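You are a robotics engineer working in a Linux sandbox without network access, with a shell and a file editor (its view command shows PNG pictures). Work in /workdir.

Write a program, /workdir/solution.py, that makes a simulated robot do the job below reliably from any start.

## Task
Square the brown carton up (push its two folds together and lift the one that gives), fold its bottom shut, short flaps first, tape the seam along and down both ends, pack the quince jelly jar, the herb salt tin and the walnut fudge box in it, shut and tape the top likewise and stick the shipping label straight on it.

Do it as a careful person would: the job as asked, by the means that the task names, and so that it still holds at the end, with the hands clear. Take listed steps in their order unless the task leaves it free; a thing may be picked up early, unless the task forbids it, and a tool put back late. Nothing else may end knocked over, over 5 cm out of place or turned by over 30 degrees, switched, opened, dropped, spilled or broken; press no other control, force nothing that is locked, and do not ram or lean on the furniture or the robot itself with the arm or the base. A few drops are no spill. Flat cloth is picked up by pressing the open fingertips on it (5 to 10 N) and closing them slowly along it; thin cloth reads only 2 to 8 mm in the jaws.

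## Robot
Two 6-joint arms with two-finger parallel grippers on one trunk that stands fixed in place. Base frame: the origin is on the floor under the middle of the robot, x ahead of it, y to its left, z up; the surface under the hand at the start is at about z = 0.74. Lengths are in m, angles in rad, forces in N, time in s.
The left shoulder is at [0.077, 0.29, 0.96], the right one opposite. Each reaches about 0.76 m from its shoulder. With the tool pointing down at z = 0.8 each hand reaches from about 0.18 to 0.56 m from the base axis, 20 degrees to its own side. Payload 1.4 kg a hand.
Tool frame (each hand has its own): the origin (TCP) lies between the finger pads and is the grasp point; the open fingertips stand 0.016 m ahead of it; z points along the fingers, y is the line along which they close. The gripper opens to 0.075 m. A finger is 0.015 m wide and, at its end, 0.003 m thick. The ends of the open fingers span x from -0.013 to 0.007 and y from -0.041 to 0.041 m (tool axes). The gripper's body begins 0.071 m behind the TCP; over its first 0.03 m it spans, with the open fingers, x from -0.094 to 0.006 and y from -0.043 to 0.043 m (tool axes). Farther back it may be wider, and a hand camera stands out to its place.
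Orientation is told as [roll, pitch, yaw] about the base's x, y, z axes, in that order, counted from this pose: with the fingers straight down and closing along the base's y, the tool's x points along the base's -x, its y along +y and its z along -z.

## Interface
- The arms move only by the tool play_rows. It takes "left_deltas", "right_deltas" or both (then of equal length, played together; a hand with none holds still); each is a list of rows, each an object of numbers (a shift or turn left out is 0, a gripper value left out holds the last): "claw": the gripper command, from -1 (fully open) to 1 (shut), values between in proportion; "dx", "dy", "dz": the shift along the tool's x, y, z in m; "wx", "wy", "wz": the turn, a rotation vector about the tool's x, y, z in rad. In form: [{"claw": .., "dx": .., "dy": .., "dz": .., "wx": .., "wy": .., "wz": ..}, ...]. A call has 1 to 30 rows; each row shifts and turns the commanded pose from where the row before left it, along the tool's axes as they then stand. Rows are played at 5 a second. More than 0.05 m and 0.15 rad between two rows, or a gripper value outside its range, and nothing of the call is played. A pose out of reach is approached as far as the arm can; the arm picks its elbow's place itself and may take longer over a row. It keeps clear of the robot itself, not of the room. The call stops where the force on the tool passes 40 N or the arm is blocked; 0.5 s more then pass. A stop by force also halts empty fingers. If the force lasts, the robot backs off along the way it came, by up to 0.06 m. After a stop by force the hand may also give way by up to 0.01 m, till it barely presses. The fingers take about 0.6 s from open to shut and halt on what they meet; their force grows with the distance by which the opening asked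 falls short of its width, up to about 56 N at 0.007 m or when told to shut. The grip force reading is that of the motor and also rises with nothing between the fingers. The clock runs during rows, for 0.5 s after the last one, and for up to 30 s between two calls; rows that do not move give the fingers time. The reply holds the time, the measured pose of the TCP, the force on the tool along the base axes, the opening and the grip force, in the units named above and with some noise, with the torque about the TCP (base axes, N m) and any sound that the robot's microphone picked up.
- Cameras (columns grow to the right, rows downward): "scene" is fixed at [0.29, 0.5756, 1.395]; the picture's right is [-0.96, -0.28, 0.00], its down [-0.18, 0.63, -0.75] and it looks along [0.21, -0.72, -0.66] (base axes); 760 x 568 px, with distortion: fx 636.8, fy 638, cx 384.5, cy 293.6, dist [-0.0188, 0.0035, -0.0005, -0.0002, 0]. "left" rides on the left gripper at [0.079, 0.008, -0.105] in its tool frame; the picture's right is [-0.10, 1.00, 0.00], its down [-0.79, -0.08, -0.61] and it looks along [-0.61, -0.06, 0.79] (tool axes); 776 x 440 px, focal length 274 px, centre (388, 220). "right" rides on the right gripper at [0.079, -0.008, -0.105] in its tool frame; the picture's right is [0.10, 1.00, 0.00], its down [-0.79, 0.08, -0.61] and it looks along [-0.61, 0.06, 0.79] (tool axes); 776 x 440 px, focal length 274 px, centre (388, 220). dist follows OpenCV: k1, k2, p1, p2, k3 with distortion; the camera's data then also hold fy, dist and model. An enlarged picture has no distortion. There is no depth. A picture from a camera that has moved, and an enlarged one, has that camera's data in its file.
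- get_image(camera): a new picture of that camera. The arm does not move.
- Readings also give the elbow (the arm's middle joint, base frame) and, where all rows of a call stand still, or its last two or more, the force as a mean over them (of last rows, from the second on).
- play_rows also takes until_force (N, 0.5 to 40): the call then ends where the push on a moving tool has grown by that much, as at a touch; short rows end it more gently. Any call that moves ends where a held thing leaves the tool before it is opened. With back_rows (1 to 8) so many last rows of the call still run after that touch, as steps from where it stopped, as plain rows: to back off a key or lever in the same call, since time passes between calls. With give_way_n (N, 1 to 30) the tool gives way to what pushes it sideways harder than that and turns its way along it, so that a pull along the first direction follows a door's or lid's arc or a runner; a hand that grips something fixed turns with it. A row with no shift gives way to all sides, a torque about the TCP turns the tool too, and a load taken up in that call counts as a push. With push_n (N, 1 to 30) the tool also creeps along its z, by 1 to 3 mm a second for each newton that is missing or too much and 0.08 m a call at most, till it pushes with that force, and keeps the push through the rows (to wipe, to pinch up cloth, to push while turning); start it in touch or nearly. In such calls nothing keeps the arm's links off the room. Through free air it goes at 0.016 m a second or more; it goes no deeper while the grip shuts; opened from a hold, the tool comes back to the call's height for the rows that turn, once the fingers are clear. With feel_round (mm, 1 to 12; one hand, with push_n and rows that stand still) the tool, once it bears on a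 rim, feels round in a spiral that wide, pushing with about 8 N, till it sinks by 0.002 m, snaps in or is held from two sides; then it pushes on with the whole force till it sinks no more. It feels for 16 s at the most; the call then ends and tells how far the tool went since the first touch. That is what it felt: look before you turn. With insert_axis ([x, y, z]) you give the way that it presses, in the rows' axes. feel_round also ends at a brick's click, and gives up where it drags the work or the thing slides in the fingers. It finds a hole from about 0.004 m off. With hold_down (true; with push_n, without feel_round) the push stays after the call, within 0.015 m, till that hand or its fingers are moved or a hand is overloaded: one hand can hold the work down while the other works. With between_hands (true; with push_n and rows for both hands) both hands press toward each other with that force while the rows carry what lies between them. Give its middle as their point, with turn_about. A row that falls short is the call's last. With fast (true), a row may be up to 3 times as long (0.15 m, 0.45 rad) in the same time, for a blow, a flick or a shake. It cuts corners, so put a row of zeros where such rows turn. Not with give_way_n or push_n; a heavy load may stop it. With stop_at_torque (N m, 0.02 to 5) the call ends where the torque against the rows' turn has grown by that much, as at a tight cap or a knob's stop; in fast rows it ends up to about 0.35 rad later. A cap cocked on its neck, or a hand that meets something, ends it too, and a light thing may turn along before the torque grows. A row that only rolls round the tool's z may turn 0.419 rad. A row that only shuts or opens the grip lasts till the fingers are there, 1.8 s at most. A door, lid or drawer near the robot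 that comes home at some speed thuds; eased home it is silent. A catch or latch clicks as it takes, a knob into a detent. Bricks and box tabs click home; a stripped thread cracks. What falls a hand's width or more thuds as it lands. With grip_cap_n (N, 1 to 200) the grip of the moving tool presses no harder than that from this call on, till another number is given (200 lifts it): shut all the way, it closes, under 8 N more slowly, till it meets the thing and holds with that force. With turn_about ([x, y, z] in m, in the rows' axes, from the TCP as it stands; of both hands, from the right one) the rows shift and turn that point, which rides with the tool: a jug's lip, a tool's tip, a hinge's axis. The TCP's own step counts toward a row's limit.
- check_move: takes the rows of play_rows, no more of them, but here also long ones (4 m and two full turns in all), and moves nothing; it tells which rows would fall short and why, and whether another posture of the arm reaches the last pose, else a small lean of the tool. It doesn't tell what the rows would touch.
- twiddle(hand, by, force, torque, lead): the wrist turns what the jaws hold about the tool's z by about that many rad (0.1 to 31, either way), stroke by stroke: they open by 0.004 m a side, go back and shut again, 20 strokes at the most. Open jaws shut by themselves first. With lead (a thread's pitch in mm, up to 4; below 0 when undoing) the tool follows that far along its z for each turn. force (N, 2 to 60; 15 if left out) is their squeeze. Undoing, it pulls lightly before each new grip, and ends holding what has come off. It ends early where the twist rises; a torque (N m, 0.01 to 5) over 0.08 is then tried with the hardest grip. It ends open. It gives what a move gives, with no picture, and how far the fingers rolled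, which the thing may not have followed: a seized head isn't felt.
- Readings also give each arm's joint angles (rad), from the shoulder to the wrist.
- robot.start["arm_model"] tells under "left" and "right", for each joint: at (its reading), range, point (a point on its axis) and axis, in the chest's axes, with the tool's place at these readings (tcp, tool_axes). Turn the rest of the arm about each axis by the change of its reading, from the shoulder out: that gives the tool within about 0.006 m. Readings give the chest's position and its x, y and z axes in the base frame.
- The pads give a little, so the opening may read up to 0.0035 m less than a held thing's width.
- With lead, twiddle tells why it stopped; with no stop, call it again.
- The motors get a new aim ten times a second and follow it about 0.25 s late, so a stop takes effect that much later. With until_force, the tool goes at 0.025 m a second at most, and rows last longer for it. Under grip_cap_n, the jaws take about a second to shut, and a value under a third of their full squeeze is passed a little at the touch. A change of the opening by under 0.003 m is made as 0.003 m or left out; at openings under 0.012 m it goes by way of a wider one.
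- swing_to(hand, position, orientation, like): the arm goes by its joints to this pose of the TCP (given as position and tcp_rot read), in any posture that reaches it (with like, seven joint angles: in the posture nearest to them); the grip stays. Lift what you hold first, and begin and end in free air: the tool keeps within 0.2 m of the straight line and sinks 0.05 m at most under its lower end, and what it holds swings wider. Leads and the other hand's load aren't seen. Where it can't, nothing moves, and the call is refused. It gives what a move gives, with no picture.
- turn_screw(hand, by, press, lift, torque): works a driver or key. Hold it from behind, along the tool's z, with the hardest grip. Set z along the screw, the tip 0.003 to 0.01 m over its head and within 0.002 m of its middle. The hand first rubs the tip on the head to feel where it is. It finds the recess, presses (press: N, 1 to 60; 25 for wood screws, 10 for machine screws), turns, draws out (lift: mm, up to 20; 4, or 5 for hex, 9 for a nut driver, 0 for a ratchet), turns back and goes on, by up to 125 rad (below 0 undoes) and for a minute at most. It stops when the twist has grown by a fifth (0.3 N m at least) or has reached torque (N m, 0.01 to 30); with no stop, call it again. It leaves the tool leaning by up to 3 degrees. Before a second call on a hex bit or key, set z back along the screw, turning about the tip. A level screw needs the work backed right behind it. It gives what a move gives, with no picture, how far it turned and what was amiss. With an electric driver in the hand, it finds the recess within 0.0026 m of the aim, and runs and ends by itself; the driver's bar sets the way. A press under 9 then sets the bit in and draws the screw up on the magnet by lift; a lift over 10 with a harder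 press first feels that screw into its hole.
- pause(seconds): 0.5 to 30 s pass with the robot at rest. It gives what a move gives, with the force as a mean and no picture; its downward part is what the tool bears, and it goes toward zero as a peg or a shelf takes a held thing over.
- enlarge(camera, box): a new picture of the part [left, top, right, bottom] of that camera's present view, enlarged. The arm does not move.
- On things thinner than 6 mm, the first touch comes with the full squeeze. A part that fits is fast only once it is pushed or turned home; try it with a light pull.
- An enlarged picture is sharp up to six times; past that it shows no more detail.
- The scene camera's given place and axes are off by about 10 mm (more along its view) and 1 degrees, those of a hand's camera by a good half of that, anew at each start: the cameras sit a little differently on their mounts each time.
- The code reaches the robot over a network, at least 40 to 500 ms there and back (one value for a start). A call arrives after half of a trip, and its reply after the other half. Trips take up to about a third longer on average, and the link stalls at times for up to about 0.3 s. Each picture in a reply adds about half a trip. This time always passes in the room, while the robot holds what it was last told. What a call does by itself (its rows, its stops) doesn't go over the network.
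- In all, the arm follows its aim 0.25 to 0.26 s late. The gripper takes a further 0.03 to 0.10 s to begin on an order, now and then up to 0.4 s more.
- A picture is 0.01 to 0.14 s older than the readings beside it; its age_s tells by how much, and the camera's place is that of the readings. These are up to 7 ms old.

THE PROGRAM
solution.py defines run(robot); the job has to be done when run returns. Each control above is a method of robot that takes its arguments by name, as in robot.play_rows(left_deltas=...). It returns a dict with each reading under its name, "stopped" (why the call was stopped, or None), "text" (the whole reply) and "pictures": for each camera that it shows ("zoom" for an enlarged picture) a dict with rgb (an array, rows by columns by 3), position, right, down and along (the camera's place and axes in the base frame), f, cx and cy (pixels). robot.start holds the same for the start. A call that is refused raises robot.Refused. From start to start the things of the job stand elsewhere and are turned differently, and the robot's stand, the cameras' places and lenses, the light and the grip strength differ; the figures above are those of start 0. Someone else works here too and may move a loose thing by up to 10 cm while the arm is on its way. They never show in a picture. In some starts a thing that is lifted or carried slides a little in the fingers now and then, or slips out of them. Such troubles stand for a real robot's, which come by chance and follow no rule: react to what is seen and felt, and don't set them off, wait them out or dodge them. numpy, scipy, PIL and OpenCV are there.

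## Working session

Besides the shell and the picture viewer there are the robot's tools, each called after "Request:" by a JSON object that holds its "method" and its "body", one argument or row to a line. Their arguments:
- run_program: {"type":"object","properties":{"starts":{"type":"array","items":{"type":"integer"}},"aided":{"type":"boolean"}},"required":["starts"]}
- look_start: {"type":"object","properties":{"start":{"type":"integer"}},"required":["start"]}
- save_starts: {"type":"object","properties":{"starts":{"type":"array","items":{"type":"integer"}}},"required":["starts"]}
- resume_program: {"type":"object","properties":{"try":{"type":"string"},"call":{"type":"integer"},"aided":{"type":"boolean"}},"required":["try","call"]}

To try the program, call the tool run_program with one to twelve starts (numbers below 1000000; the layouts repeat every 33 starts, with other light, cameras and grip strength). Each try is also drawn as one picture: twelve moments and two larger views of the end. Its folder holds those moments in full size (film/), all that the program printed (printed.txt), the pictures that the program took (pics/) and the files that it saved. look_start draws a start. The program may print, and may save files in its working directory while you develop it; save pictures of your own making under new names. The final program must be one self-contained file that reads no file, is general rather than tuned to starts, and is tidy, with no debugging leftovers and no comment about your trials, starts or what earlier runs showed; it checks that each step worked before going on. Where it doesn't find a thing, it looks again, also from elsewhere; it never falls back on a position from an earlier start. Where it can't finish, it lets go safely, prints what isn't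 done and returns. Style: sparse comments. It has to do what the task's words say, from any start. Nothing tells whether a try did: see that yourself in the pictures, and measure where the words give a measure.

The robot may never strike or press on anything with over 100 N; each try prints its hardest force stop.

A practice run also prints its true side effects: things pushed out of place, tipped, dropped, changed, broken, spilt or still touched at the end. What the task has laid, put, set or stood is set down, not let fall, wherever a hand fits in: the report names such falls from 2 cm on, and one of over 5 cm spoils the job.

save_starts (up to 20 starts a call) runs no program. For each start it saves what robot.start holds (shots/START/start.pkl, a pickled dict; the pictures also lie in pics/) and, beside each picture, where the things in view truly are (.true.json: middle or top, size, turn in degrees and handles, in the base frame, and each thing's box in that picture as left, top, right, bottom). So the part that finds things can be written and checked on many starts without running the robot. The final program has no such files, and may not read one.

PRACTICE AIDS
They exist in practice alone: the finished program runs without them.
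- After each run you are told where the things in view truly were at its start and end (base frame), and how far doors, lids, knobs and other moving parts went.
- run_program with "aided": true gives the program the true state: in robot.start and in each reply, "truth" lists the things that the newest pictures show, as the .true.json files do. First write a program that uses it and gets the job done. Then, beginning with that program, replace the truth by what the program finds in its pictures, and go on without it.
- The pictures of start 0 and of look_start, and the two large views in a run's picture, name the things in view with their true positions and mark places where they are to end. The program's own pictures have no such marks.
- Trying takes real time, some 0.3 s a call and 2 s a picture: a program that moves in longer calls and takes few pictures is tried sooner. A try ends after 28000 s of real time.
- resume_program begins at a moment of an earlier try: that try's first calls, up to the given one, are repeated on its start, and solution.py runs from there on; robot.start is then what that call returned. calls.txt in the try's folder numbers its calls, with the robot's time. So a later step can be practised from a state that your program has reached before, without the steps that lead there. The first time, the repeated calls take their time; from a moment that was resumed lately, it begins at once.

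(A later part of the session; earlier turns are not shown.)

```bash
cd /workdir; cat src/a_geom.py src/b_arm.py
```

```text
"""Squares up a carton, tapes its bottom, packs it, tapes its top and labels it."""
import re
from contextlib import suppress

import cv2
import numpy as np
from scipy.ndimage import map_coordinates
from scipy.spatial.transform import Rotation

HANDS = ('left', 'right')
SIDE = {'left': -1.0, 'right': 1.0}
TABLE = 0.74
EX, EY, EZ = np.eye(3)
rad = np.radians


class Failed(Exception):
    """A step could not be done."""


def need(ok, what):
    if not ok:
        raise Failed(what)


# ---------------------------------------------------------------- geometry

def spin(axis, angle):
    c, s = np.cos(angle), np.sin(angle)
    R = np.zeros(np.shape(angle) + (3, 3))
    i, j = (axis + 1) % 3, (axis + 2) % 3
    R[..., axis, axis] = 1
    R[..., i, i] = R[..., j, j] = c
    R[..., i, j], R[..., j, i] = -s, s
    return R


def rx(angle):
    return spin(0, angle)


def ry(angle):
    return spin(1, angle)


def rz(angle):
    return spin(2, angle)


def rotv(v):
    return Rotation.from_rotvec(v).as_matrix()


def logr(R):
    return Rotation.from_matrix(R).as_rotvec()


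def unit(v):
    v = np.asarray(v, float)
    return v / np.maximum(np.linalg.norm(v, axis=-1, keepdims=True), 1e-12)


def wrap(angle, period=2 * np.pi):
    return (angle + period / 2) % period - period / 2


def pose(R, p=(0, 0, 0)):
    T = np.zeros(np.broadcast_shapes(np.shape(R)[:-2], np.shape(p)[:-1]) + (4, 4))
    T[..., :3, :3], T[..., :3, 3], T[..., 3, 3] = R, p, 1
    return T


def shift(p):
    return pose(np.eye(3), p)


def planar(x, y, yaw, z=TABLE):
    return pose(rz(yaw), [x, y, z])


def inv(T):
    R = np.swapaxes(T[..., :3, :3], -1, -2)
    return pose(R, -(R @ T[..., :3, 3:])[..., 0])


def apply(T, P):
    P = np.asarray(P, float)
    if P.ndim == 1:
        return T[..., :3, :3] @ P + T[..., :3, 3]
    return P @ np.swapaxes(T[..., :3, :3], -1, -2) + T[..., None, :3, 3]


def axes(z, x):
    """Rotation with the given z axis and its x axis as near to x as can be."""
    z = unit(z)
    x = unit(x - z * np.dot(x, z))
    return np.c_[x, np.cross(z, x), z]


def between(A, B, t):
    return pose(A[:3, :3] @ rotv(logr(A[:3, :3].T @ B[:3, :3]) * t), A[:3, 3] + (B[:3, 3] - A[:3, 3]) * t)


def gap(A, B):
    return np.linalg.norm(A[:3, 3] - B[:3, 3]), np.linalg.norm(logr(A[:3, :3].T @ B[:3, :3]))


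def nudge(T, v):
    return T @ pose(rotv(v[3:]), v[:3])


def heading(v):
    return np.arctan2(v[1], v[0])


def grid(*values):
    """All combinations of the values, as one array for each."""
    return [v.ravel() for v in np.meshgrid(*values, indexing='ij')]


def raised(T, by):
    return shift(EZ * by) @ T


def box(T, lo, hi):
    lo, hi = np.array(lo, float), np.array(hi, float)
    return inv(T @ shift((lo + hi) / 2)), np.abs(hi - lo) / 2, 0.0


def cylinder(T, radius, z0, z1):
    return inv(T @ shift(EZ * (z0 + z1) / 2)), EZ * abs(z1 - z0) / 2, radius


def rod(a, b, radius):
    d = np.subtract(b, a)
    return cylinder(pose(axes(d, [.3, .5, .7]), a), radius, -radius / 2, np.linalg.norm(d) + radius / 2)


def grown(solids, by):
    return {name: (frame, half + by, radius) for name, (frame, half, radius) in solids.items()}


def distance(solid, P):
    """How far the points lie from the solid; below zero inside it."""
    def joined(a, b):
        return np.sqrt(np.maximum(a, 0) ** 2 + np.maximum(b, 0) ** 2) + np.minimum(np.maximum(a, b), 0)

    frame, half, radius = solid
    d = np.abs(P @ frame[:3, :3].T + frame[:3, 3]) - half
    return joined(joined(d[..., 0], d[..., 1]) - radius, d[..., 2])


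def shell(lo, hi, step):
    grid = [np.linspace(a, b, max(2, round((b - a) / step) + 1)) for a, b in zip(lo, hi)]
    P = np.stack(np.meshgrid(*grid, indexing='ij'), -1).reshape(-1, 3)
    return P[(np.isclose(P, lo) | np.isclose(P, hi)).any(1)]


def rings(centre, radius, heights, count=12):
    a = np.linspace(0, 2 * np.pi, count, endpoint=False)
    return np.vstack([np.c_[centre[0] + radius * np.cos(a), centre[1] + radius * np.sin(a), np.full(count, z)]
                      for z in heights])
# ---------------------------------------------------------------- the arms

LOW = np.array([-2.583, -1.536, 0.035, -1.536, 0.035, -2.059])
HIGH = np.array([3.019, 2.059, 3.054, 1.536, 3.107, 2.059])
STIFFNESS = np.array([80, 80, 80, 10, 10, 10.0])
UPPER, FORE, BEND, WRIST = 0.264, 0.2523, 0.2402, 0.0737
FLANGE = np.array([0.0442, 0.0, 0.1665])
DOWN = np.diag([-1.0, 1.0, -1.0])
TIP = np.array([0.003, 0.0, 0.016])
OPEN = 0.075
LINK_POINTS = (np.linspace(.55, 1, 4), [1], np.linspace(.16, 1, 6), [.5, 1], [1])


def base_of(hand):
    return np.array([0.06, -0.3 * SIDE[hand], 0.96])


def chain(hand, q):
    """Tool pose, points along the arm from the shoulder to the wrist's motor, and the elbow's two sides."""
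    s = SIDE[hand]
    q = np.moveaxis(q, -1, 0)
    H = rz(s * q[0])
    shoulder = base_of(hand) + H[..., 0] * 0.02
    elbow = shoulder + (H @ ry(q[1]))[..., 2] * UPPER
    wrist = elbow + (H @ ry(q[1] + q[2] - BEND))[..., 2] * FORE
    F = H @ ry(q[1] + q[2] + q[3])
    end = wrist + F[..., 2] * WRIST
    R = F @ rx(s * (q[4] - np.pi / 2)) @ rz(s * q[5])
    forearm = elbow - (H @ ry(q[1] + q[2]))[..., 0] * FORE * np.sin(BEND)
    joints = (shoulder, elbow, forearm, wrist, end, end - F[..., 0] * 0.058)
    return pose(R, end + R @ FLANGE), joints, (elbow - H[..., 1] * 0.028, elbow + H[..., 1] * 0.028)


def fk(hand, q):
    return chain(hand, q)[0]


def ik(hand, T):
    """Joint angles, and how far they stay from their limits."""
    s, R = SIDE[hand], T[..., :3, :3]
    d = T[..., :3, 3] - R @ FLANGE - base_of(hand)
    swing = np.arctan2(d[..., 1], d[..., 0])
    Q = rz(-swing) @ R
    yaw = np.arcsin(np.clip(-Q[..., 1, 2], -1, 1))
    pitch = wrap(np.arctan2(Q[..., 0, 2], Q[..., 2, 2]) - 2.3) + 2.3
    M = rx(-yaw) @ ry(-pitch) @ Q
    r = np.hypot(d[..., 0], d[..., 1]) - 0.02 - WRIST * np.sin(pitch)
    z = d[..., 2] - WRIST * np.cos(pitch)
    span = np.hypot(r, z)
    bend = np.arccos(np.clip((span ** 2 - UPPER ** 2 - FORE ** 2) / (2 * UPPER * FORE), -1, 1))
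    lean = np.arctan2(r, z) - np.arctan2(FORE * np.sin(bend), UPPER + FORE * np.cos(bend))
    q = np.stack([s * swing, lean, bend + BEND, pitch - lean - bend - BEND, s * yaw + np.pi / 2,
                  s * np.arctan2(M[..., 1, 0], M[..., 0, 0])], -1)
    return q, np.minimum(np.minimum(q - LOW, HIGH - q).min(-1), (UPPER + FORE - span) * 10)


def levers(hand, q, point):
    """How a point of the tool moves with each joint."""
    P = apply(fk(hand, q[..., None, :] + np.r_[np.zeros((1, 6)), np.eye(6)] * 1e-6), point)
    return (P[..., 1:, :] - P[..., :1, :]) / 1e-6


def leaning(hand, q, push, point=TIP):
    """The angles that have to be asked of the soft joints for a push at q."""
    return q + levers(hand, q, point) @ push / STIFFNESS


# Sections of a finger: z, least x and thickness.
SECTIONS = np.array([[.016, -.002, .003], [0, -.018, .005], [-.02, -.038, .012], [-.037, -.057, .02],
                     [-.052, -.093, .025], [-.066, -.093, .025]])


def finger_points():
    points = []
    for z in (.016, .008, 0, -.008, -.016, -.025, -.034, -.043, -.052, -.064):
        x, thick = (np.interp(-z, -SECTIONS[:, 0], SECTIONS[:, k]) for k in (1, 2))
        points += [[u, y, z] for u in np.linspace(x, .007, 2 + int((.007 - x) / .016)) for y in (0, thick)]
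    return np.array(points)


FINGER = finger_points()
PALM = np.vstack([shell([-.095, -.042, -.086], [.007, .042, -.062], .018),
                  rings([-.044, 0], .029, np.arange(-.1, -.2, -.02), 10),
                  shell([.077, -.019, -.132], [.099, .019, -.11], .02),
                  [[x, 0, -.122] for x in np.arange(-.01, .08, .015)]])
SLAB = box(np.eye(4), [-.3, -.39, .8], [.163, .39, .896])
# The robot refuses a commanded pose that meets its own body; solids called 'told' are held against that pose.
FIXTURES = {'table': box(np.eye(4), [.2, -1, .6], [1.2, 1, TABLE]), 'slab': SLAB, 'told slab': SLAB,
            **{f'told {hand} base': cylinder(shift(base_of(hand)), .065, -.07, .05) for hand in HANDS}}
REST = {'left': fk('left', np.array([.3, -.75, 1.8, 1.3, 1.57, -.3])),
        'right': fk('right', np.array([.15, -.6, 1.85, 1.3, 1.57, .3]))}


def hand_points(width):
    finger = FINGER + EY * width / 2
    return np.vstack([finger, finger * [1, -1, 1], PALM])


def arm_solids(hand, q, width, footing=np.eye(4), cuts=(.016, 0, -.02, -.052)):
    T, joints, elbow = chain(hand, q)
    T, joints, elbow = footing @ T, apply(footing, joints), apply(footing, elbow)
    solids = [*(rod(a, b, .042) for a, b in [*zip(joints, joints[1:]), elbow]),
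              box(T, [-.095, -.042, -.086], [.007, .042, cuts[-1]]), box(T, [-.015, -.019, -.132], [.099, .019, -.11]),
              cylinder(T @ shift([-.044, 0, 0]), .03, -.2, -.08)]
    for z0, z1 in zip(cuts, cuts[1:]):
        x, thick = (np.interp(-max(z1, z0 - 0.017), -SECTIONS[:, 0], SECTIONS[:, k]) for k in (1, 2))
        solids += [box(T, [x, s * width / 2, z0], [.007, s * (width / 2 + thick), z1]) for s in (-1, 1)]
    return {f'{hand} arm {k}': solid for k, solid in enumerate(solids)}


def told(solids):
    return {'told ' + name: solid for name, solid in solids.items()}


def orientations(count=6000):
    """Rotations spread evenly (a super-Fibonacci spiral)."""
    k = np.arange(count) + 0.5
    r, s = np.sqrt(k / count), np.sqrt(1 - k / count)
    a, b = 2 * np.pi * k / np.sqrt(2), 2 * np.pi * k / 1.533751168755204
    return Rotation.from_quat(np.c_[r * np.sin(a), r * np.cos(a), s * np.sin(b), s * np.cos(b)]).as_matrix()


ORIENTATIONS = orientations()
WOBBLES = np.random.default_rng(0).normal(size=(60, 3))


def variants(R, *turns, weight=0.3):
    """R turned about each of the given axes by up to so many degrees either way, and a cost for each."""
    options = np.reshape(R, (-1, 3, 3))
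    cost = np.zeros(len(options))
    for axis, most in turns:
        angles = rad(np.linspace(-most, most, 1 + 2 * min(7, round(most / 6))))
        options = (rotv(angles[:, None] * unit(axis))[:, None] @ options).reshape(-1, 3, 3)
        cost = np.hypot(weight * angles[:, None] * (45 / most) ** 0.5, cost).ravel()
    return options, cost


class Limb:
    """Plans for one arm. Its links stand off the motors' angles by the offsets, and its base by the footing."""

    def __init__(self, hand):
        self.hand = hand
        self.adjust(np.zeros(6), np.eye(4))

    def adjust(self, offsets, footing):
        self.offsets, self.footing = offsets, footing
        self.low, self.high = LOW + np.maximum(offsets, 0), HIGH + np.minimum(offsets, 0)

    def tool(self, q):
        return self.footing @ fk(self.hand, q)

    def solve(self, T):
        """The links' angles, and how far they and the motors stay from their limits."""
        q, margin = ik(self.hand, inv(self.footing) @ T)
        return q, np.minimum(margin, np.minimum(q - self.low, self.high - q).min(-1))

    def angles(self, T):
        return self.solve(T)[0]

    def within_reach(self, T, margin=0.12):
        """The pose, with the tool tipped away from the shoulder as far as the wrist needs it."""
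        across = unit(np.cross(T[:3, 3] - base_of(self.hand), EZ))
        tipped = pose(rotv(rad(np.arange(0, 60, 2.0))[:, None] * across) @ T[:3, :3], T[:3, 3])
        return tipped[np.argmax(np.minimum(self.solve(tipped)[1], margin))]

    def solids(self, T, width, push=0 * EZ):
        """The arm with its tool at T, as it stands and as it is told to."""
        q = self.angles(T)
        return {**arm_solids(self.hand, q, width, self.footing),
                **told(arm_solids(self.hand, leaning(self.hand, q, push) - self.offsets, width))}

    def clearance(self, q, points, solids, grace=0.0, most=0.03, lean=0.0):
        """Least distance of the arm and of the tool's points from the solids, for each row of q."""
        def away(q, footing, names, most):
            T, joints, elbow = chain(self.hand, q)
            links = [a + (b - a) * t for a, b, span in zip(joints, joints[1:], LINK_POINTS) for t in span]
            T, links, least = footing @ T, apply(footing, np.stack([*elbow, *links], 1)), np.full(len(q), most)
            middle = apply(T, points.mean(0))
            for name in names:
                if name != f'told {self.hand} base':
                    least = np.minimum(least, distance(solids[name], links).min(1) - .042)
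                near = np.flatnonzero(distance(solids[name], middle) < radius + least)
                if len(near):
                    least[near] = np.minimum(least[near], (distance(solids[name], apply(T[near], points)) + grace).min(1))
            return least

        radius = np.linalg.norm(points - points.mean(0), axis=1).max()
        guarded = {name for name in solids if name.startswith('told')}
        refused = away(q + lean - self.offsets, np.eye(4), guarded, most)
        return np.minimum(away(q, self.footing, solids.keys() - guarded, most), (refused + .006) * most / (most + .006))

    def best_of(self, options, stages, points, cost=0.0, room=0.012, grace=0.0):
        """The best way to hold the tool, and its merit (1 at best).

        stages: (frame, solids[, push]); the tool stands at frame @ option in each.
        """
        q, margin = self.solve(np.array([stage[0] for stage in stages])[:, None] @ options)
        lean = np.zeros(q.shape)
        for k, stage in enumerate(stages):
            if len(stage) > 2:
                lean[k] = leaning(self.hand, q[k], stage[2]) - q[k]
                margin[k] = np.minimum(margin[k], self.solve(self.tool(q[k] + lean[k]))[1] + 0.15)
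        reach = np.minimum(margin.min(0) / 0.3, 1)
        reach[np.abs(np.diff(q, axis=0)).max((0, 2), initial=0) > 2.5] = -1
        cost = np.broadcast_to(cost, reach.shape)
        order = np.argsort(cost - reach)
        best = (-np.inf, 0, -9.0)
        for part in np.array_split(order, 1 + len(order) // 24):
            merit = reach[part].copy()
            for k, (_, solids, *_) in enumerate(stages):
                alive = np.flatnonzero((merit - cost[part] > best[0]) & (merit > 0))
                if len(alive):
                    free = self.clearance(q[k, part[alive]], points, solids, grace, room, lean[k, part[alive]])
                    merit[alive] = np.minimum(merit[alive], free / room)
            k = np.argmax(merit - cost[part])
            if merit[k] - cost[part[k]] > best[0]:
                best = (merit[k] - cost[part[k]], part[k], merit[k])
        return best[1], best[2]

    def select(self, what, options, stages, points, cost=0.0, room=0.012):
        k, merit = self.best_of(options, stages, points, cost, room)
        need(merit > 0.1, f'the {self.hand} hand finds no way to {what}')
        return k

    def choose(self, what, stages, cost):
        """The best way to touch the origins of the stages' frames with the shut fingertips."""
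        points, options = hand_points(0), ORIENTATIONS
        grace = np.maximum(0, 0.02 - 0.4 * np.linalg.norm(points - TIP, axis=1))
        for spread in (0.1, 0.04, None):
            options = options[cost(options) < 1]
            holds = pose(options, -options @ TIP)
            k, merit = self.best_of(holds, stages, points, cost(options), 0.02, grace)
            if spread:
                options = options[k] @ rotv(np.r_[np.zeros((1, 3)), WOBBLES * spread])
        need(merit > 0.1, f'the {self.hand} hand finds no way to {what}')
        return holds[k]


def route(arm, start, goal, points, solids, room=0.022):
    """Joint angles that lead from start to goal clear of the solids, or None."""
    ends = np.array([start, goal])
    tight = np.minimum(room, arm.clearance(ends, points, solids) - 0.002)

    def free(a, b):
        q = a + (b - a) * np.linspace(0, 1, 2 + int(np.abs((b - a) * [2, 2, 2, 1, 1, .5]).max() / .05))[1:, None]
        away = np.abs(q[:, None] - ends).max(-1)
        wanted = np.minimum(room, (tight + 0.04 * np.maximum(away - 0.1, 0)).min(1))
        return (arm.clearance(q, points, solids) >= wanted).all() and arm.tool(q)[:, 0, 3].min() > 0.17

    if free(start, goal):
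        return [start, goal]
    random = np.random.default_rng(1)
    trees = [[start], [goal]]
    parents = [[None], [None]]

    def grow(side, target, steps):
        k = int(np.argmin(np.linalg.norm(np.array(trees[side]) - target, axis=1)))
        for _ in range(steps):
            d = target - trees[side][k]
            step = trees[side][k] + d * min(1, 0.3 / max(np.linalg.norm(d), 1e-9))
            if not free(trees[side][k], step):
                break
            trees[side].append(step)
            parents[side].append(k)
            k = len(trees[side]) - 1
            if np.allclose(step, target):
                return k, True
        return k, False

    for turn in range(1500):
        side = turn % 2
        middle = start + (goal - start) * random.random() + [0, -.2, -.1, 0, 0, 0]
        target = np.clip(middle + random.normal(size=6) * min(.7, .25 + turn / 300), arm.low + .12, arm.high - .12)
        target[2] = max(target[2], BEND + 0.35)
        k = grow(side, target, 2)[0]
        j, met = grow(1 - side, trees[side][k], 20)
        if met:
            halves = []
            for tree, parent, i in zip(trees, parents, (j, k) if side else (k, j)):
                halves.append([])
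                while i is not None:
                    halves[-1].append(tree[i])
                    i = parent[i]
            path = halves[0][::-1] + halves[1][1:]
            for _ in range(2):
                short, i = [start], 0
                while i < len(path) - 1:
                    i = next((j for j in range(len(path) - 1, i + 1, -1) if free(path[i], path[j])), i + 1)
                    short.append(path[i])
                path = [a + (b - a) * t for a, b in zip(short, short[1:]) for t in (0, .3, .7)] + [goal]
            return short
    return None
```

```bash
cd /workdir; cat src/c_rig.py src/d_things.py
```

```text
# ---------------------------------------------------------------- moving

FRICTION = np.array([.006, .005, .007, .01, .012, .012])
BEARING = np.array([1, 2.7, 2.2, 1, 1, 1])
PLAY = np.array([.003, .0025, .0015, .0015, .002, .002])
FLEX, HAND_WEIGHT, HAND_CENTRE = 0.1, 12.0, np.array([-.035, 0, -.1])


def timed(poses, step, turn):
    """Poses along a path, one a row, with a gentle start and end."""
    ends = np.r_[0, np.cumsum([max(d / step, a / turn, 1e-6) for d, a in map(gap, poses, poses[1:])])]
    for n in range(1, 999):
        k = np.arange(n)
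        speed = np.minimum(1, np.minimum((k + 1) / 2, (n - k) ** 1.5 / 8))
        if speed.sum() >= ends[-1] or (n >= 3 and ends[-1] < 0.3):
            break
    places = np.interp(np.cumsum(speed) / speed.sum() * ends[-1], ends, np.arange(len(ends)))
    pieces = np.minimum(places.astype(int), len(poses) - 2)
    return [between(poses[i], poses[i + 1], t - i) for i, t in zip(pieces, places)]


class Arm(Limb):
    """One arm: turns wanted true poses and pushes into rows, allowing for offsets, friction and give."""

    def __init__(self, hand, reading):
        super().__init__(hand)
        self.point, self.mount, self.lag = TIP, np.eye(4), np.zeros(6)
        self.note(reading)
        self.carry()
        self.jaws = self.width
        self.lens = inv(self.read) @ camera_pose(reading['pictures'][hand])
        self.sync()

    def note(self, reading):
        roll, pitch, yaw = reading[self.hand + '_tcp_rot']
        self.read = pose(rz(yaw) @ ry(pitch) @ rx(roll) @ DOWN, reading[self.hand + '_position'])
        self.width = reading[self.hand + '_width']

    def sync(self):
        self.trim, self.push = np.zeros(6), np.zeros(3)
        self.command, self.aim, self.doubt = self.read, self.now(), 1.0

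    def state(self):
        return self.command, self.aim, self.lag, self.trim, self.push

    def restore(self, state):
        self.command, self.aim, self.lag, self.trim, self.push = state

    def realign(self):
        """After a free move, corrects the running sum of the rows by where the arm has come to rest."""
        if not self.weight:
            q = ik(self.hand, self.read)[0]
            self.command, self.doubt = between(self.command, fk(self.hand, q + self.drag(q)), self.doubt), 0.3

    def carry(self, points=(), weight=0.0, centre=TIP, held=None):
        """Notes a load: its shape and weight, and in held its name and the tool's pose on it."""
        self.load, self.weight, self.centre, self.held = np.reshape(points, (-1, 3)), weight, centre, held
        self.held_width = self.width

    def lost_load(self):
        return self.held is not None and self.width < self.held_width - 0.012

    def points(self):
        return np.vstack([hand_points(self.jaws), self.load])

    def give(self, q, push):
        """How far the motors yield to the push and the load."""
        return leaning(self.hand, q, push, self.point) + leaning(self.hand, q, EZ * self.weight, self.centre) - 2 * q

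    def own(self, q):
        return leaning(self.hand, q, EZ * HAND_WEIGHT, HAND_CENTRE) - q

    def slack(self, q, push):
        """How far the motors stand from the links."""
        return FLEX * (self.give(q, push) + self.own(q)) + self.lag * PLAY - self.offsets

    def drag(self, q):
        """How far friction and weight keep the motors from their command."""
        own = self.own(q)
        return self.lag * (FRICTION + 0.11 * np.abs(own * BEARING + self.give(q, self.push))) + 0.06 * own

    def joints(self):
        q = ik(self.hand, self.read)[0]
        return q - self.slack(q, self.push)

    def now(self):
        return self.tool(self.joints())

    def asked(self, T, push):
        """The angles to ask for, so that the tool stands at T and pushes so."""
        q = self.angles(T)
        return q + self.give(q, push) + self.slack(q, push)

    def row(self, T):
        q = self.angles(T)
        step = q - self.angles(self.aim)
        self.aim = T
        self.lag = np.clip(self.lag + step / 0.002, -1, 1)
        self.trim = self.trim * np.exp(-np.abs(step) / 0.05)
        D = inv(self.command) @ fk(self.hand, self.asked(T, self.push) + self.drag(q) + self.trim)
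        v = np.r_[D[:3, 3], logr(D[:3, :3])]
        v /= max(1, np.linalg.norm(v[:3]) / 0.0499, np.linalg.norm(v[3:]) / 0.1499)
        self.command = nudge(self.command, v)
        return dict(zip(('dx', 'dy', 'dz', 'wx', 'wy', 'wz'), map(float, v)))


class Rig:
    """Both arms, and the solids that they have to keep clear of."""

    def __init__(self, robot):
        self.robot = robot
        self.arms = {hand: Arm(hand, robot.start) for hand in HANDS}
        self.things, self.sounds = {}, []
        self.scene, self.scene_fix = robot.start['pictures']['scene'], np.eye(4)

    def __getitem__(self, hand):
        return self.arms[hand]

    def call(self, name, **arguments):
        reply = getattr(self.robot, name)(**arguments)
        if 'left_position' in reply:
            for arm in self.arms.values():
                arm.note(reply)
        self.sounds += re.findall(r'\b(?:rip|snap)\b', reply['text'])
        return reply

    def solids(self, hand=None, without=(), **more):
        """All known solids; with a hand, those of the other arm too."""
        solids = dict(FIXTURES)
        for thing, parts in {**self.things, **more}.items():
            if thing not in without:
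                solids.update({f'{thing} {name}': part for name, part in parts.items()})
        if hand:
            other = self[other_of(hand)]
            solids.update(arm_solids(other.hand, other.angles(other.aim), other.jaws, other.footing))
            solids.update(told(arm_solids(other.hand, ik(other.hand, other.command)[0], other.jaws)))
            if len(other.load):
                solids['load'] = box(other.aim, other.load.min(0), other.load.max(0))
        return solids

    def view(self, camera, around=None, margin=0.002):
        """A new picture. That of the scene is enlarged to the part that holds the given points."""
        if camera == 'scene':
            size = np.array(self.scene['rgb'].shape[1::-1])
            middle, half = size / 2, size / 2
            if around is not None:
                Y = apply(inv(self.scene_fix @ camera_pose(self.scene)), around)
                pixels = Y[:, :2] / Y[:, 2:] * self.scene['f'] + [self.scene['cx'], self.scene['cy']]
                half = half * np.clip((np.ptp(pixels, axis=0) / size).max(), 0.25, 1)
                middle = np.clip((pixels.min(0) + pixels.max(0)) / 2, half, size - half)
            corners = [int(v) for v in np.r_[middle - half, middle + half]]
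            data = self.call('enlarge', camera=camera, box=corners)['pictures']['zoom']
            T = self.scene_fix @ camera_pose(data)
        else:
            data, arm = self.call('get_image', camera=camera)['pictures'][camera], self[camera]
            arm.read = camera_pose(data) @ inv(arm.lens)
            T = arm.now() @ arm.mount @ arm.lens
        return View(camera, data, T, self.blockers(T[:3, 3], margin))

    def blockers(self, eye, margin=0.002):
        """The solids of the robot that may stand in a camera's way."""
        solids = []
        for hand, arm in self.arms.items():
            body = arm_solids(hand, arm.joints(), arm.width, arm.footing, np.linspace(.016, -.06, 12))
            solids += grown(body, margin).values()
            if len(arm.load):
                solids.append(box(arm.now(), arm.load.min(0), arm.load.max(0)))
        return [solid for solid in solids if distance(solid, eye) > 0.012]

    def play(self, paths, jaws=None, pushes=None, late=False, **options):
        """Follows a pose a row with each hand, while its push goes over to the one given."""
        count = max(map(len, paths.values()))
        pushes = {hand: push if np.ndim(push) == 2 else np.linspace(self[hand].push, push, count + 1)[1:]
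                  for hand, push in (pushes or {}).items()}
        for hand, path in paths.items():
            need(self[hand].solve(np.array(path))[1].min() > -0.02, f'the {hand} hand cannot reach')
        jaws = {hand: np.atleast_1d(widths) for hand, widths in (jaws or {}).items()}
        for hand, widths in jaws.items():
            self[hand].jaws = widths[-1]
        first = 0
        while first < count:
            rows, states = {hand + '_deltas': [] for hand in paths}, [{hand: self[hand].state() for hand in paths}]
            for i in range(first, min(count, first + 30)):
                for hand, path in paths.items():
                    arm = self[hand]
                    if hand in pushes:
                        arm.push = pushes[hand][min(i, len(pushes[hand]) - 1)]
                    row = arm.row(path[min(i, len(path) - 1)])
                    if hand in jaws and (not late or i >= len(path) - 4):
                        row['claw'] = float(np.clip(1 - 2 * jaws[hand][min(i, len(jaws[hand]) - 1)] / OPEN, -1, 1))
                    rows[hand + '_deltas'].append(row)
                states.append({hand: self[hand].state() for hand in paths})
            reply = self.call('play_rows', **rows, **options)
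            if reply['stopped']:
                first += self.stopped(reply['stopped'], states, jaws)
                count = max(count, first + 2)
            else:
                first += self.played(reply['text'], states)
            need(not any(arm.lost_load() for arm in self.arms.values()), 'a thing slipped out of the fingers')

    def played(self, text, states):
        """How many rows were played: one that falls short is the last, and it may only do so by a little."""
        shorts = re.findall(r'(\w+) hand out of reach.*?row (\d+).*?short by ([\d.]+) m and ([\d.]+) rad', text)
        row = min((int(found[1]) for found in shorts), default=len(states) - 1)
        for hand, state in states[row].items():
            self[hand].restore(state)
        for hand, _, *short in shorts:
            arm, before, short = self[hand], states[row - 1][hand][0], np.array(short, float)
            arm.command = between(arm.command, before, min(1, short @ [1, .1] / (np.dot(gap(arm.command, before), [1, .1]) + 1e-9)))
            if (short > [0.025, 0.14]).any():
                arm.aim = arm.now()
                raise Failed(f'the {hand} hand fell short')
        return row

    def stopped(self, reason, states, jaws):
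        """The row to go on from, if all that stopped the call was that something touched by both fingers left them."""
        found = re.search(r'row (\d+) \((\w+) hand\): the held thing left', reason)
        if found and not any(self[hand].push.any() for hand in HANDS if hand not in states[0]):
            arm, row = self[found[2]], int(found[1])
            if not len(arm.load) and (arm.hand in jaws or arm.jaws > 0.001):
                for hand, state in states[row].items():
                    self[hand].restore((self[hand].read, *state[1:]))
                return row
        for arm in self.arms.values():
            arm.sync()
        raise Failed(f'the arm was stopped ({reason})')

    def move(self, step=0.035, turn=0.11, jaws=None, pushes=None, **goals):
        """Straight moves through the given pose or poses of each hand."""
        paths = {hand: timed([self[hand].aim, *np.reshape(goal, (-1, 4, 4))], step, turn)
                 for hand, goal in goals.items()}
        self.play(paths, jaws, pushes)

    def together(self, goals, step=0.015, turn=0.09, jaws=None, pushes=None):
        """Like move, with the fingertips of both hands passing their poses at the same times."""
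        ways = {hand: [T @ shift(TIP) for T in (self[hand].aim, *np.reshape(goal, (-1, 4, 4)))]
                for hand, goal in goals.items()}
        lengths = np.max([[max(d / step, a / turn) for d, a in map(gap, way, way[1:])] for way in ways.values()], 0)
        ends = np.r_[0, np.cumsum(lengths + 1e-6)]
        clock = [T[0, 3] for T in timed([np.eye(4), shift(EX * ends[-1])], 1, 1)]
        places = np.minimum(np.interp(clock, ends, np.arange(len(ends))), len(lengths) - 1e-9)
        self.play({hand: [between(way[int(t)], way[int(t) + 1], t % 1) @ shift(-TIP) for t in places]
                   for hand, way in ways.items()}, jaws, pushes)

    def press(self, rows=4, **pushes):
        self.play({hand: [self[hand].aim] * rows for hand in pushes}, pushes=pushes)

    def grip(self, hand, width, rows=1, **options):
        self.play({hand: [self[hand].aim] * rows}, {hand: width}, **options)

    def path_to(self, hand, goal, jaws, solids):
        arm = self[hand]
        q, margin = arm.solve(goal)
        need(margin > 0, f'the {hand} hand cannot reach')
        points = np.vstack([arm.points(), hand_points(jaws)[:2 * len(FINGER)]])
        corners = route(arm, arm.angles(arm.aim), q, points, solids)
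        need(corners, f'no free way for the {hand} hand')
        steps = [a + (b - a) * t for a, b in zip(corners, corners[1:]) for t in np.arange(12) / 12]
        return timed(list(arm.tool(np.array(steps + [q]))), 0.042, 0.13)

    def travel(self, jaws=None, without=(), **goals):
        """Takes the hands to their goals round all that is known, together where that is safe."""
        jaws = jaws or {}
        if len(goals) == 2:
            paths = {hand: self.path_to(hand, goal, jaws.get(hand, self[hand].jaws), self.solids(None, without))
                     for hand, goal in goals.items()}
            if self.apart(paths):
                self.sweep(paths, jaws)
                return
        for hand, goal in goals.items():
            path = self.path_to(hand, goal, jaws.get(hand, self[hand].jaws), self.solids(hand, without))
            self.sweep({hand: path}, jaws)

    def sweep(self, paths, jaws):
        self.play(paths, {hand: jaws[hand] for hand in paths if hand in jaws}, dict.fromkeys(paths, 0 * EZ), late=True)
        for hand, path in paths.items():
            if len(path) > 4 and gap(self[hand].now(), self[hand].aim)[0] < 0.03:
                self[hand].realign()

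    def apart(self, paths):
        arm = self['right']
        for i in range(max(map(len, paths.values()))):
            left, right = (paths[hand][min(i, len(paths[hand]) - 1)] for hand in HANDS)
            if arm.clearance(arm.angles(right)[None], arm.points(), self['left'].solids(left, OPEN))[0] < 0.025:
                return False
        return True

    def settle(self, *hands, tries=2, within=0.002):
        """Takes out what friction has left of the way to the aim."""
        for _ in range(tries):
            off = [h for h in hands if (np.array(gap(self[h].now(), self[h].aim)) > [within, 0.015]).any()]
            for arm in map(self.arms.get, off):
                miss = arm.angles(arm.aim) - arm.joints()
                large = np.abs(miss) > 0.002
                arm.trim = np.where(large, np.where(np.sign(miss) * arm.lag > 0.9, arm.trim + miss, 0), arm.trim)
                arm.lag = np.where(large, np.sign(miss), arm.lag)
            if off:
                self.play({hand: [self[hand].aim] * 2 for hand in off})


def other_of(hand):
    return 'left' if hand == 'right' else 'right'
# ---------------------------------------------------------------- the things

LONG, SHORT, CARD, FLAP = 0.21, 0.145, 0.0035, 0.0735
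CREASE = {'front': 0.053, 'right': 0.049, 'back': 0.053, 'left': 0.049}
ENDS = {'bottom': -1, 'top': 1}
LID = 0.053 + CARD / 2
FRONT, BACK = ('front', 'bottom'), ('back', 'bottom')
SHORTS = (('right', 'bottom'), ('left', 'bottom'))


class Carton:
    """Frame: middle of the front wall's outside; x to the right wall, y to the top, z to the back wall."""

    def __init__(self, frame, angle, flaps=None):
        self.frame, self.angle, self.flaps = frame, angle, dict(flaps or {})

    def but(self, frame=None, angle=None, flaps=None):
        return Carton(self.frame if frame is None else frame, self.angle if angle is None else angle,
                      {**self.flaps, **(flaps or {})})

    def wall(self, name):
        """Frame on the inside of a wall, at the fold where it begins (x along it, z inward), and its length."""
        turn, x, up, length = {'front': (0, -1, 0, LONG), 'right': (self.angle, 1, 0, SHORT),
                               'back': (np.pi, 1, 1, LONG), 'left': (np.pi + self.angle, -1, 1, SHORT)}[name]
        fold = np.array([x * LONG / 2, 0, CARD]) + up * SHORT * ry(-self.angle)[:, 0]
        return self.frame @ pose(ry(-turn), fold), length

    def flap(self, name, end, angle=None):
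        """Frame in the middle of a flap's crease: y toward its free edge, z to its inner side."""
        W, length = self.wall(name)
        angle = self.flaps.get((name, end), 0) if angle is None else angle
        return W @ pose(rz(np.pi * (end == 'bottom')) @ rx(angle), [length / 2, ENDS[end] * CREASE[name], -CARD / 2])

    def panels(self):
        """Name, frame and two opposite corners of each piece of card."""
        for name, half in CREASE.items():
            W, length = self.wall(name)
            yield name, W, [0, -half, -CARD], [length, half, 0]
            for end in ENDS:
                yield (name, end), self.flap(name, end), [CARD - length / 2, 0, -CARD / 2], \
                    [length / 2 - CARD, FLAP, CARD / 2]

    def solids(self, without=()):
        return {str(name): box(T, lo, hi) for name, T, lo, hi in self.panels() if name not in without}

    def points(self):
        return np.vstack([apply(T, shell(lo, [*hi[:2], lo[2]], 0.035)) for _, T, lo, hi in self.panels()])

    def resting(self):
        return self.but(raised(self.frame, TABLE - self.points()[:, 2].min()))

    def upright(self):
        """Whether it stands on a shut end."""
        return self.flaps.get(('front', 'top')) == np.pi / 2

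    def middle(self):
        return apply(self.frame, EZ * CARD + SHORT / 2 * ry(-self.angle)[:, 0])

    def lid(self):
        """Frame on the shut 'bottom': x along the seam to the right wall, y to the back wall, z outward."""
        return pose(self.frame[:3, :3] @ rx(np.pi / 2), self.middle() - self.frame[:3, 1] * LID)

    def folded(self, front, back, short=None):
        """The same carton with its 'bottom' flaps folded by so many degrees."""
        shorts = {} if short is None else dict.fromkeys(SHORTS, rad(short))
        return self.but(flaps={FRONT: rad(front), BACK: rad(back), **shorts})


def standing(x, y, yaw, angle=np.pi / 2, upright=False):
    """The carton on end. Its upper end is called 'bottom'; the lower one is shut once it is turned for packing."""
    c = Carton(pose(rz(yaw) @ rx(-np.pi / 2)), angle, {(name, 'top'): upright * np.pi / 2 for name in CREASE})
    return c.but(shift([x, y, TABLE + (LID if upright else CREASE['front'] + FLAP)] - c.middle()) @ c.frame)


GOODS = {'box': (.11, .05, .036), 'jar': (.054, .054, .075), 'tin': (.052, .052, .06)}
ROLLER = np.array([.1415, -.0505, .029])
LABEL, LABEL_HEIGHT = np.array([0.1, 0.064]), 0.075


def solids_of(name, T):
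    """The solids of a loose thing that stands at T; those of the label are its stand's."""
    if name == 'gun':
        return {'roll': cylinder(T @ shift([.037, .0075, 0]), .0545, 0, .058),
                'roller': cylinder(T @ shift(ROLLER * [1, 1, 0]), .012, 0, .056),
                'blade': box(T, [.09, -.045, 0], [.135, -.022, .056]),
                'handle': box(T, [-.1535, -.028, .014], [-.03, -.006, .044])}
    if name == 'label':
        return {'post': box(T, [-.004, -.024, 0], [.07, .024, .074]),
                'plate': box(T, [-.022, -.021, .068], [.065, .021, .074]),
                'foot': box(T, [-.0225, -.045, 0], [.0825, .045, .017])}
    x, y, z = GOODS[name]
    return {'': box(T, [-x / 2, -y / 2, 0], [x / 2, y / 2, z]) if name == 'box' else cylinder(T, x / 2, 0, z)}


def points_of(name):
    if name == 'gun':
        return np.vstack([rings([.037, .0075], .0545, (0, .029, .058), 16), rings(ROLLER, .012, (0, .029, .056), 8),
                          shell([-.1535, -.028, .014], [-.03, -.006, .044], .025)])
    x, y, z = GOODS[name]
    return shell([-x / 2, -y / 2, 0], [x / 2, y / 2, z], .02) if name == 'box' else rings([0, 0], x / 2, (0, z / 2, z))
```

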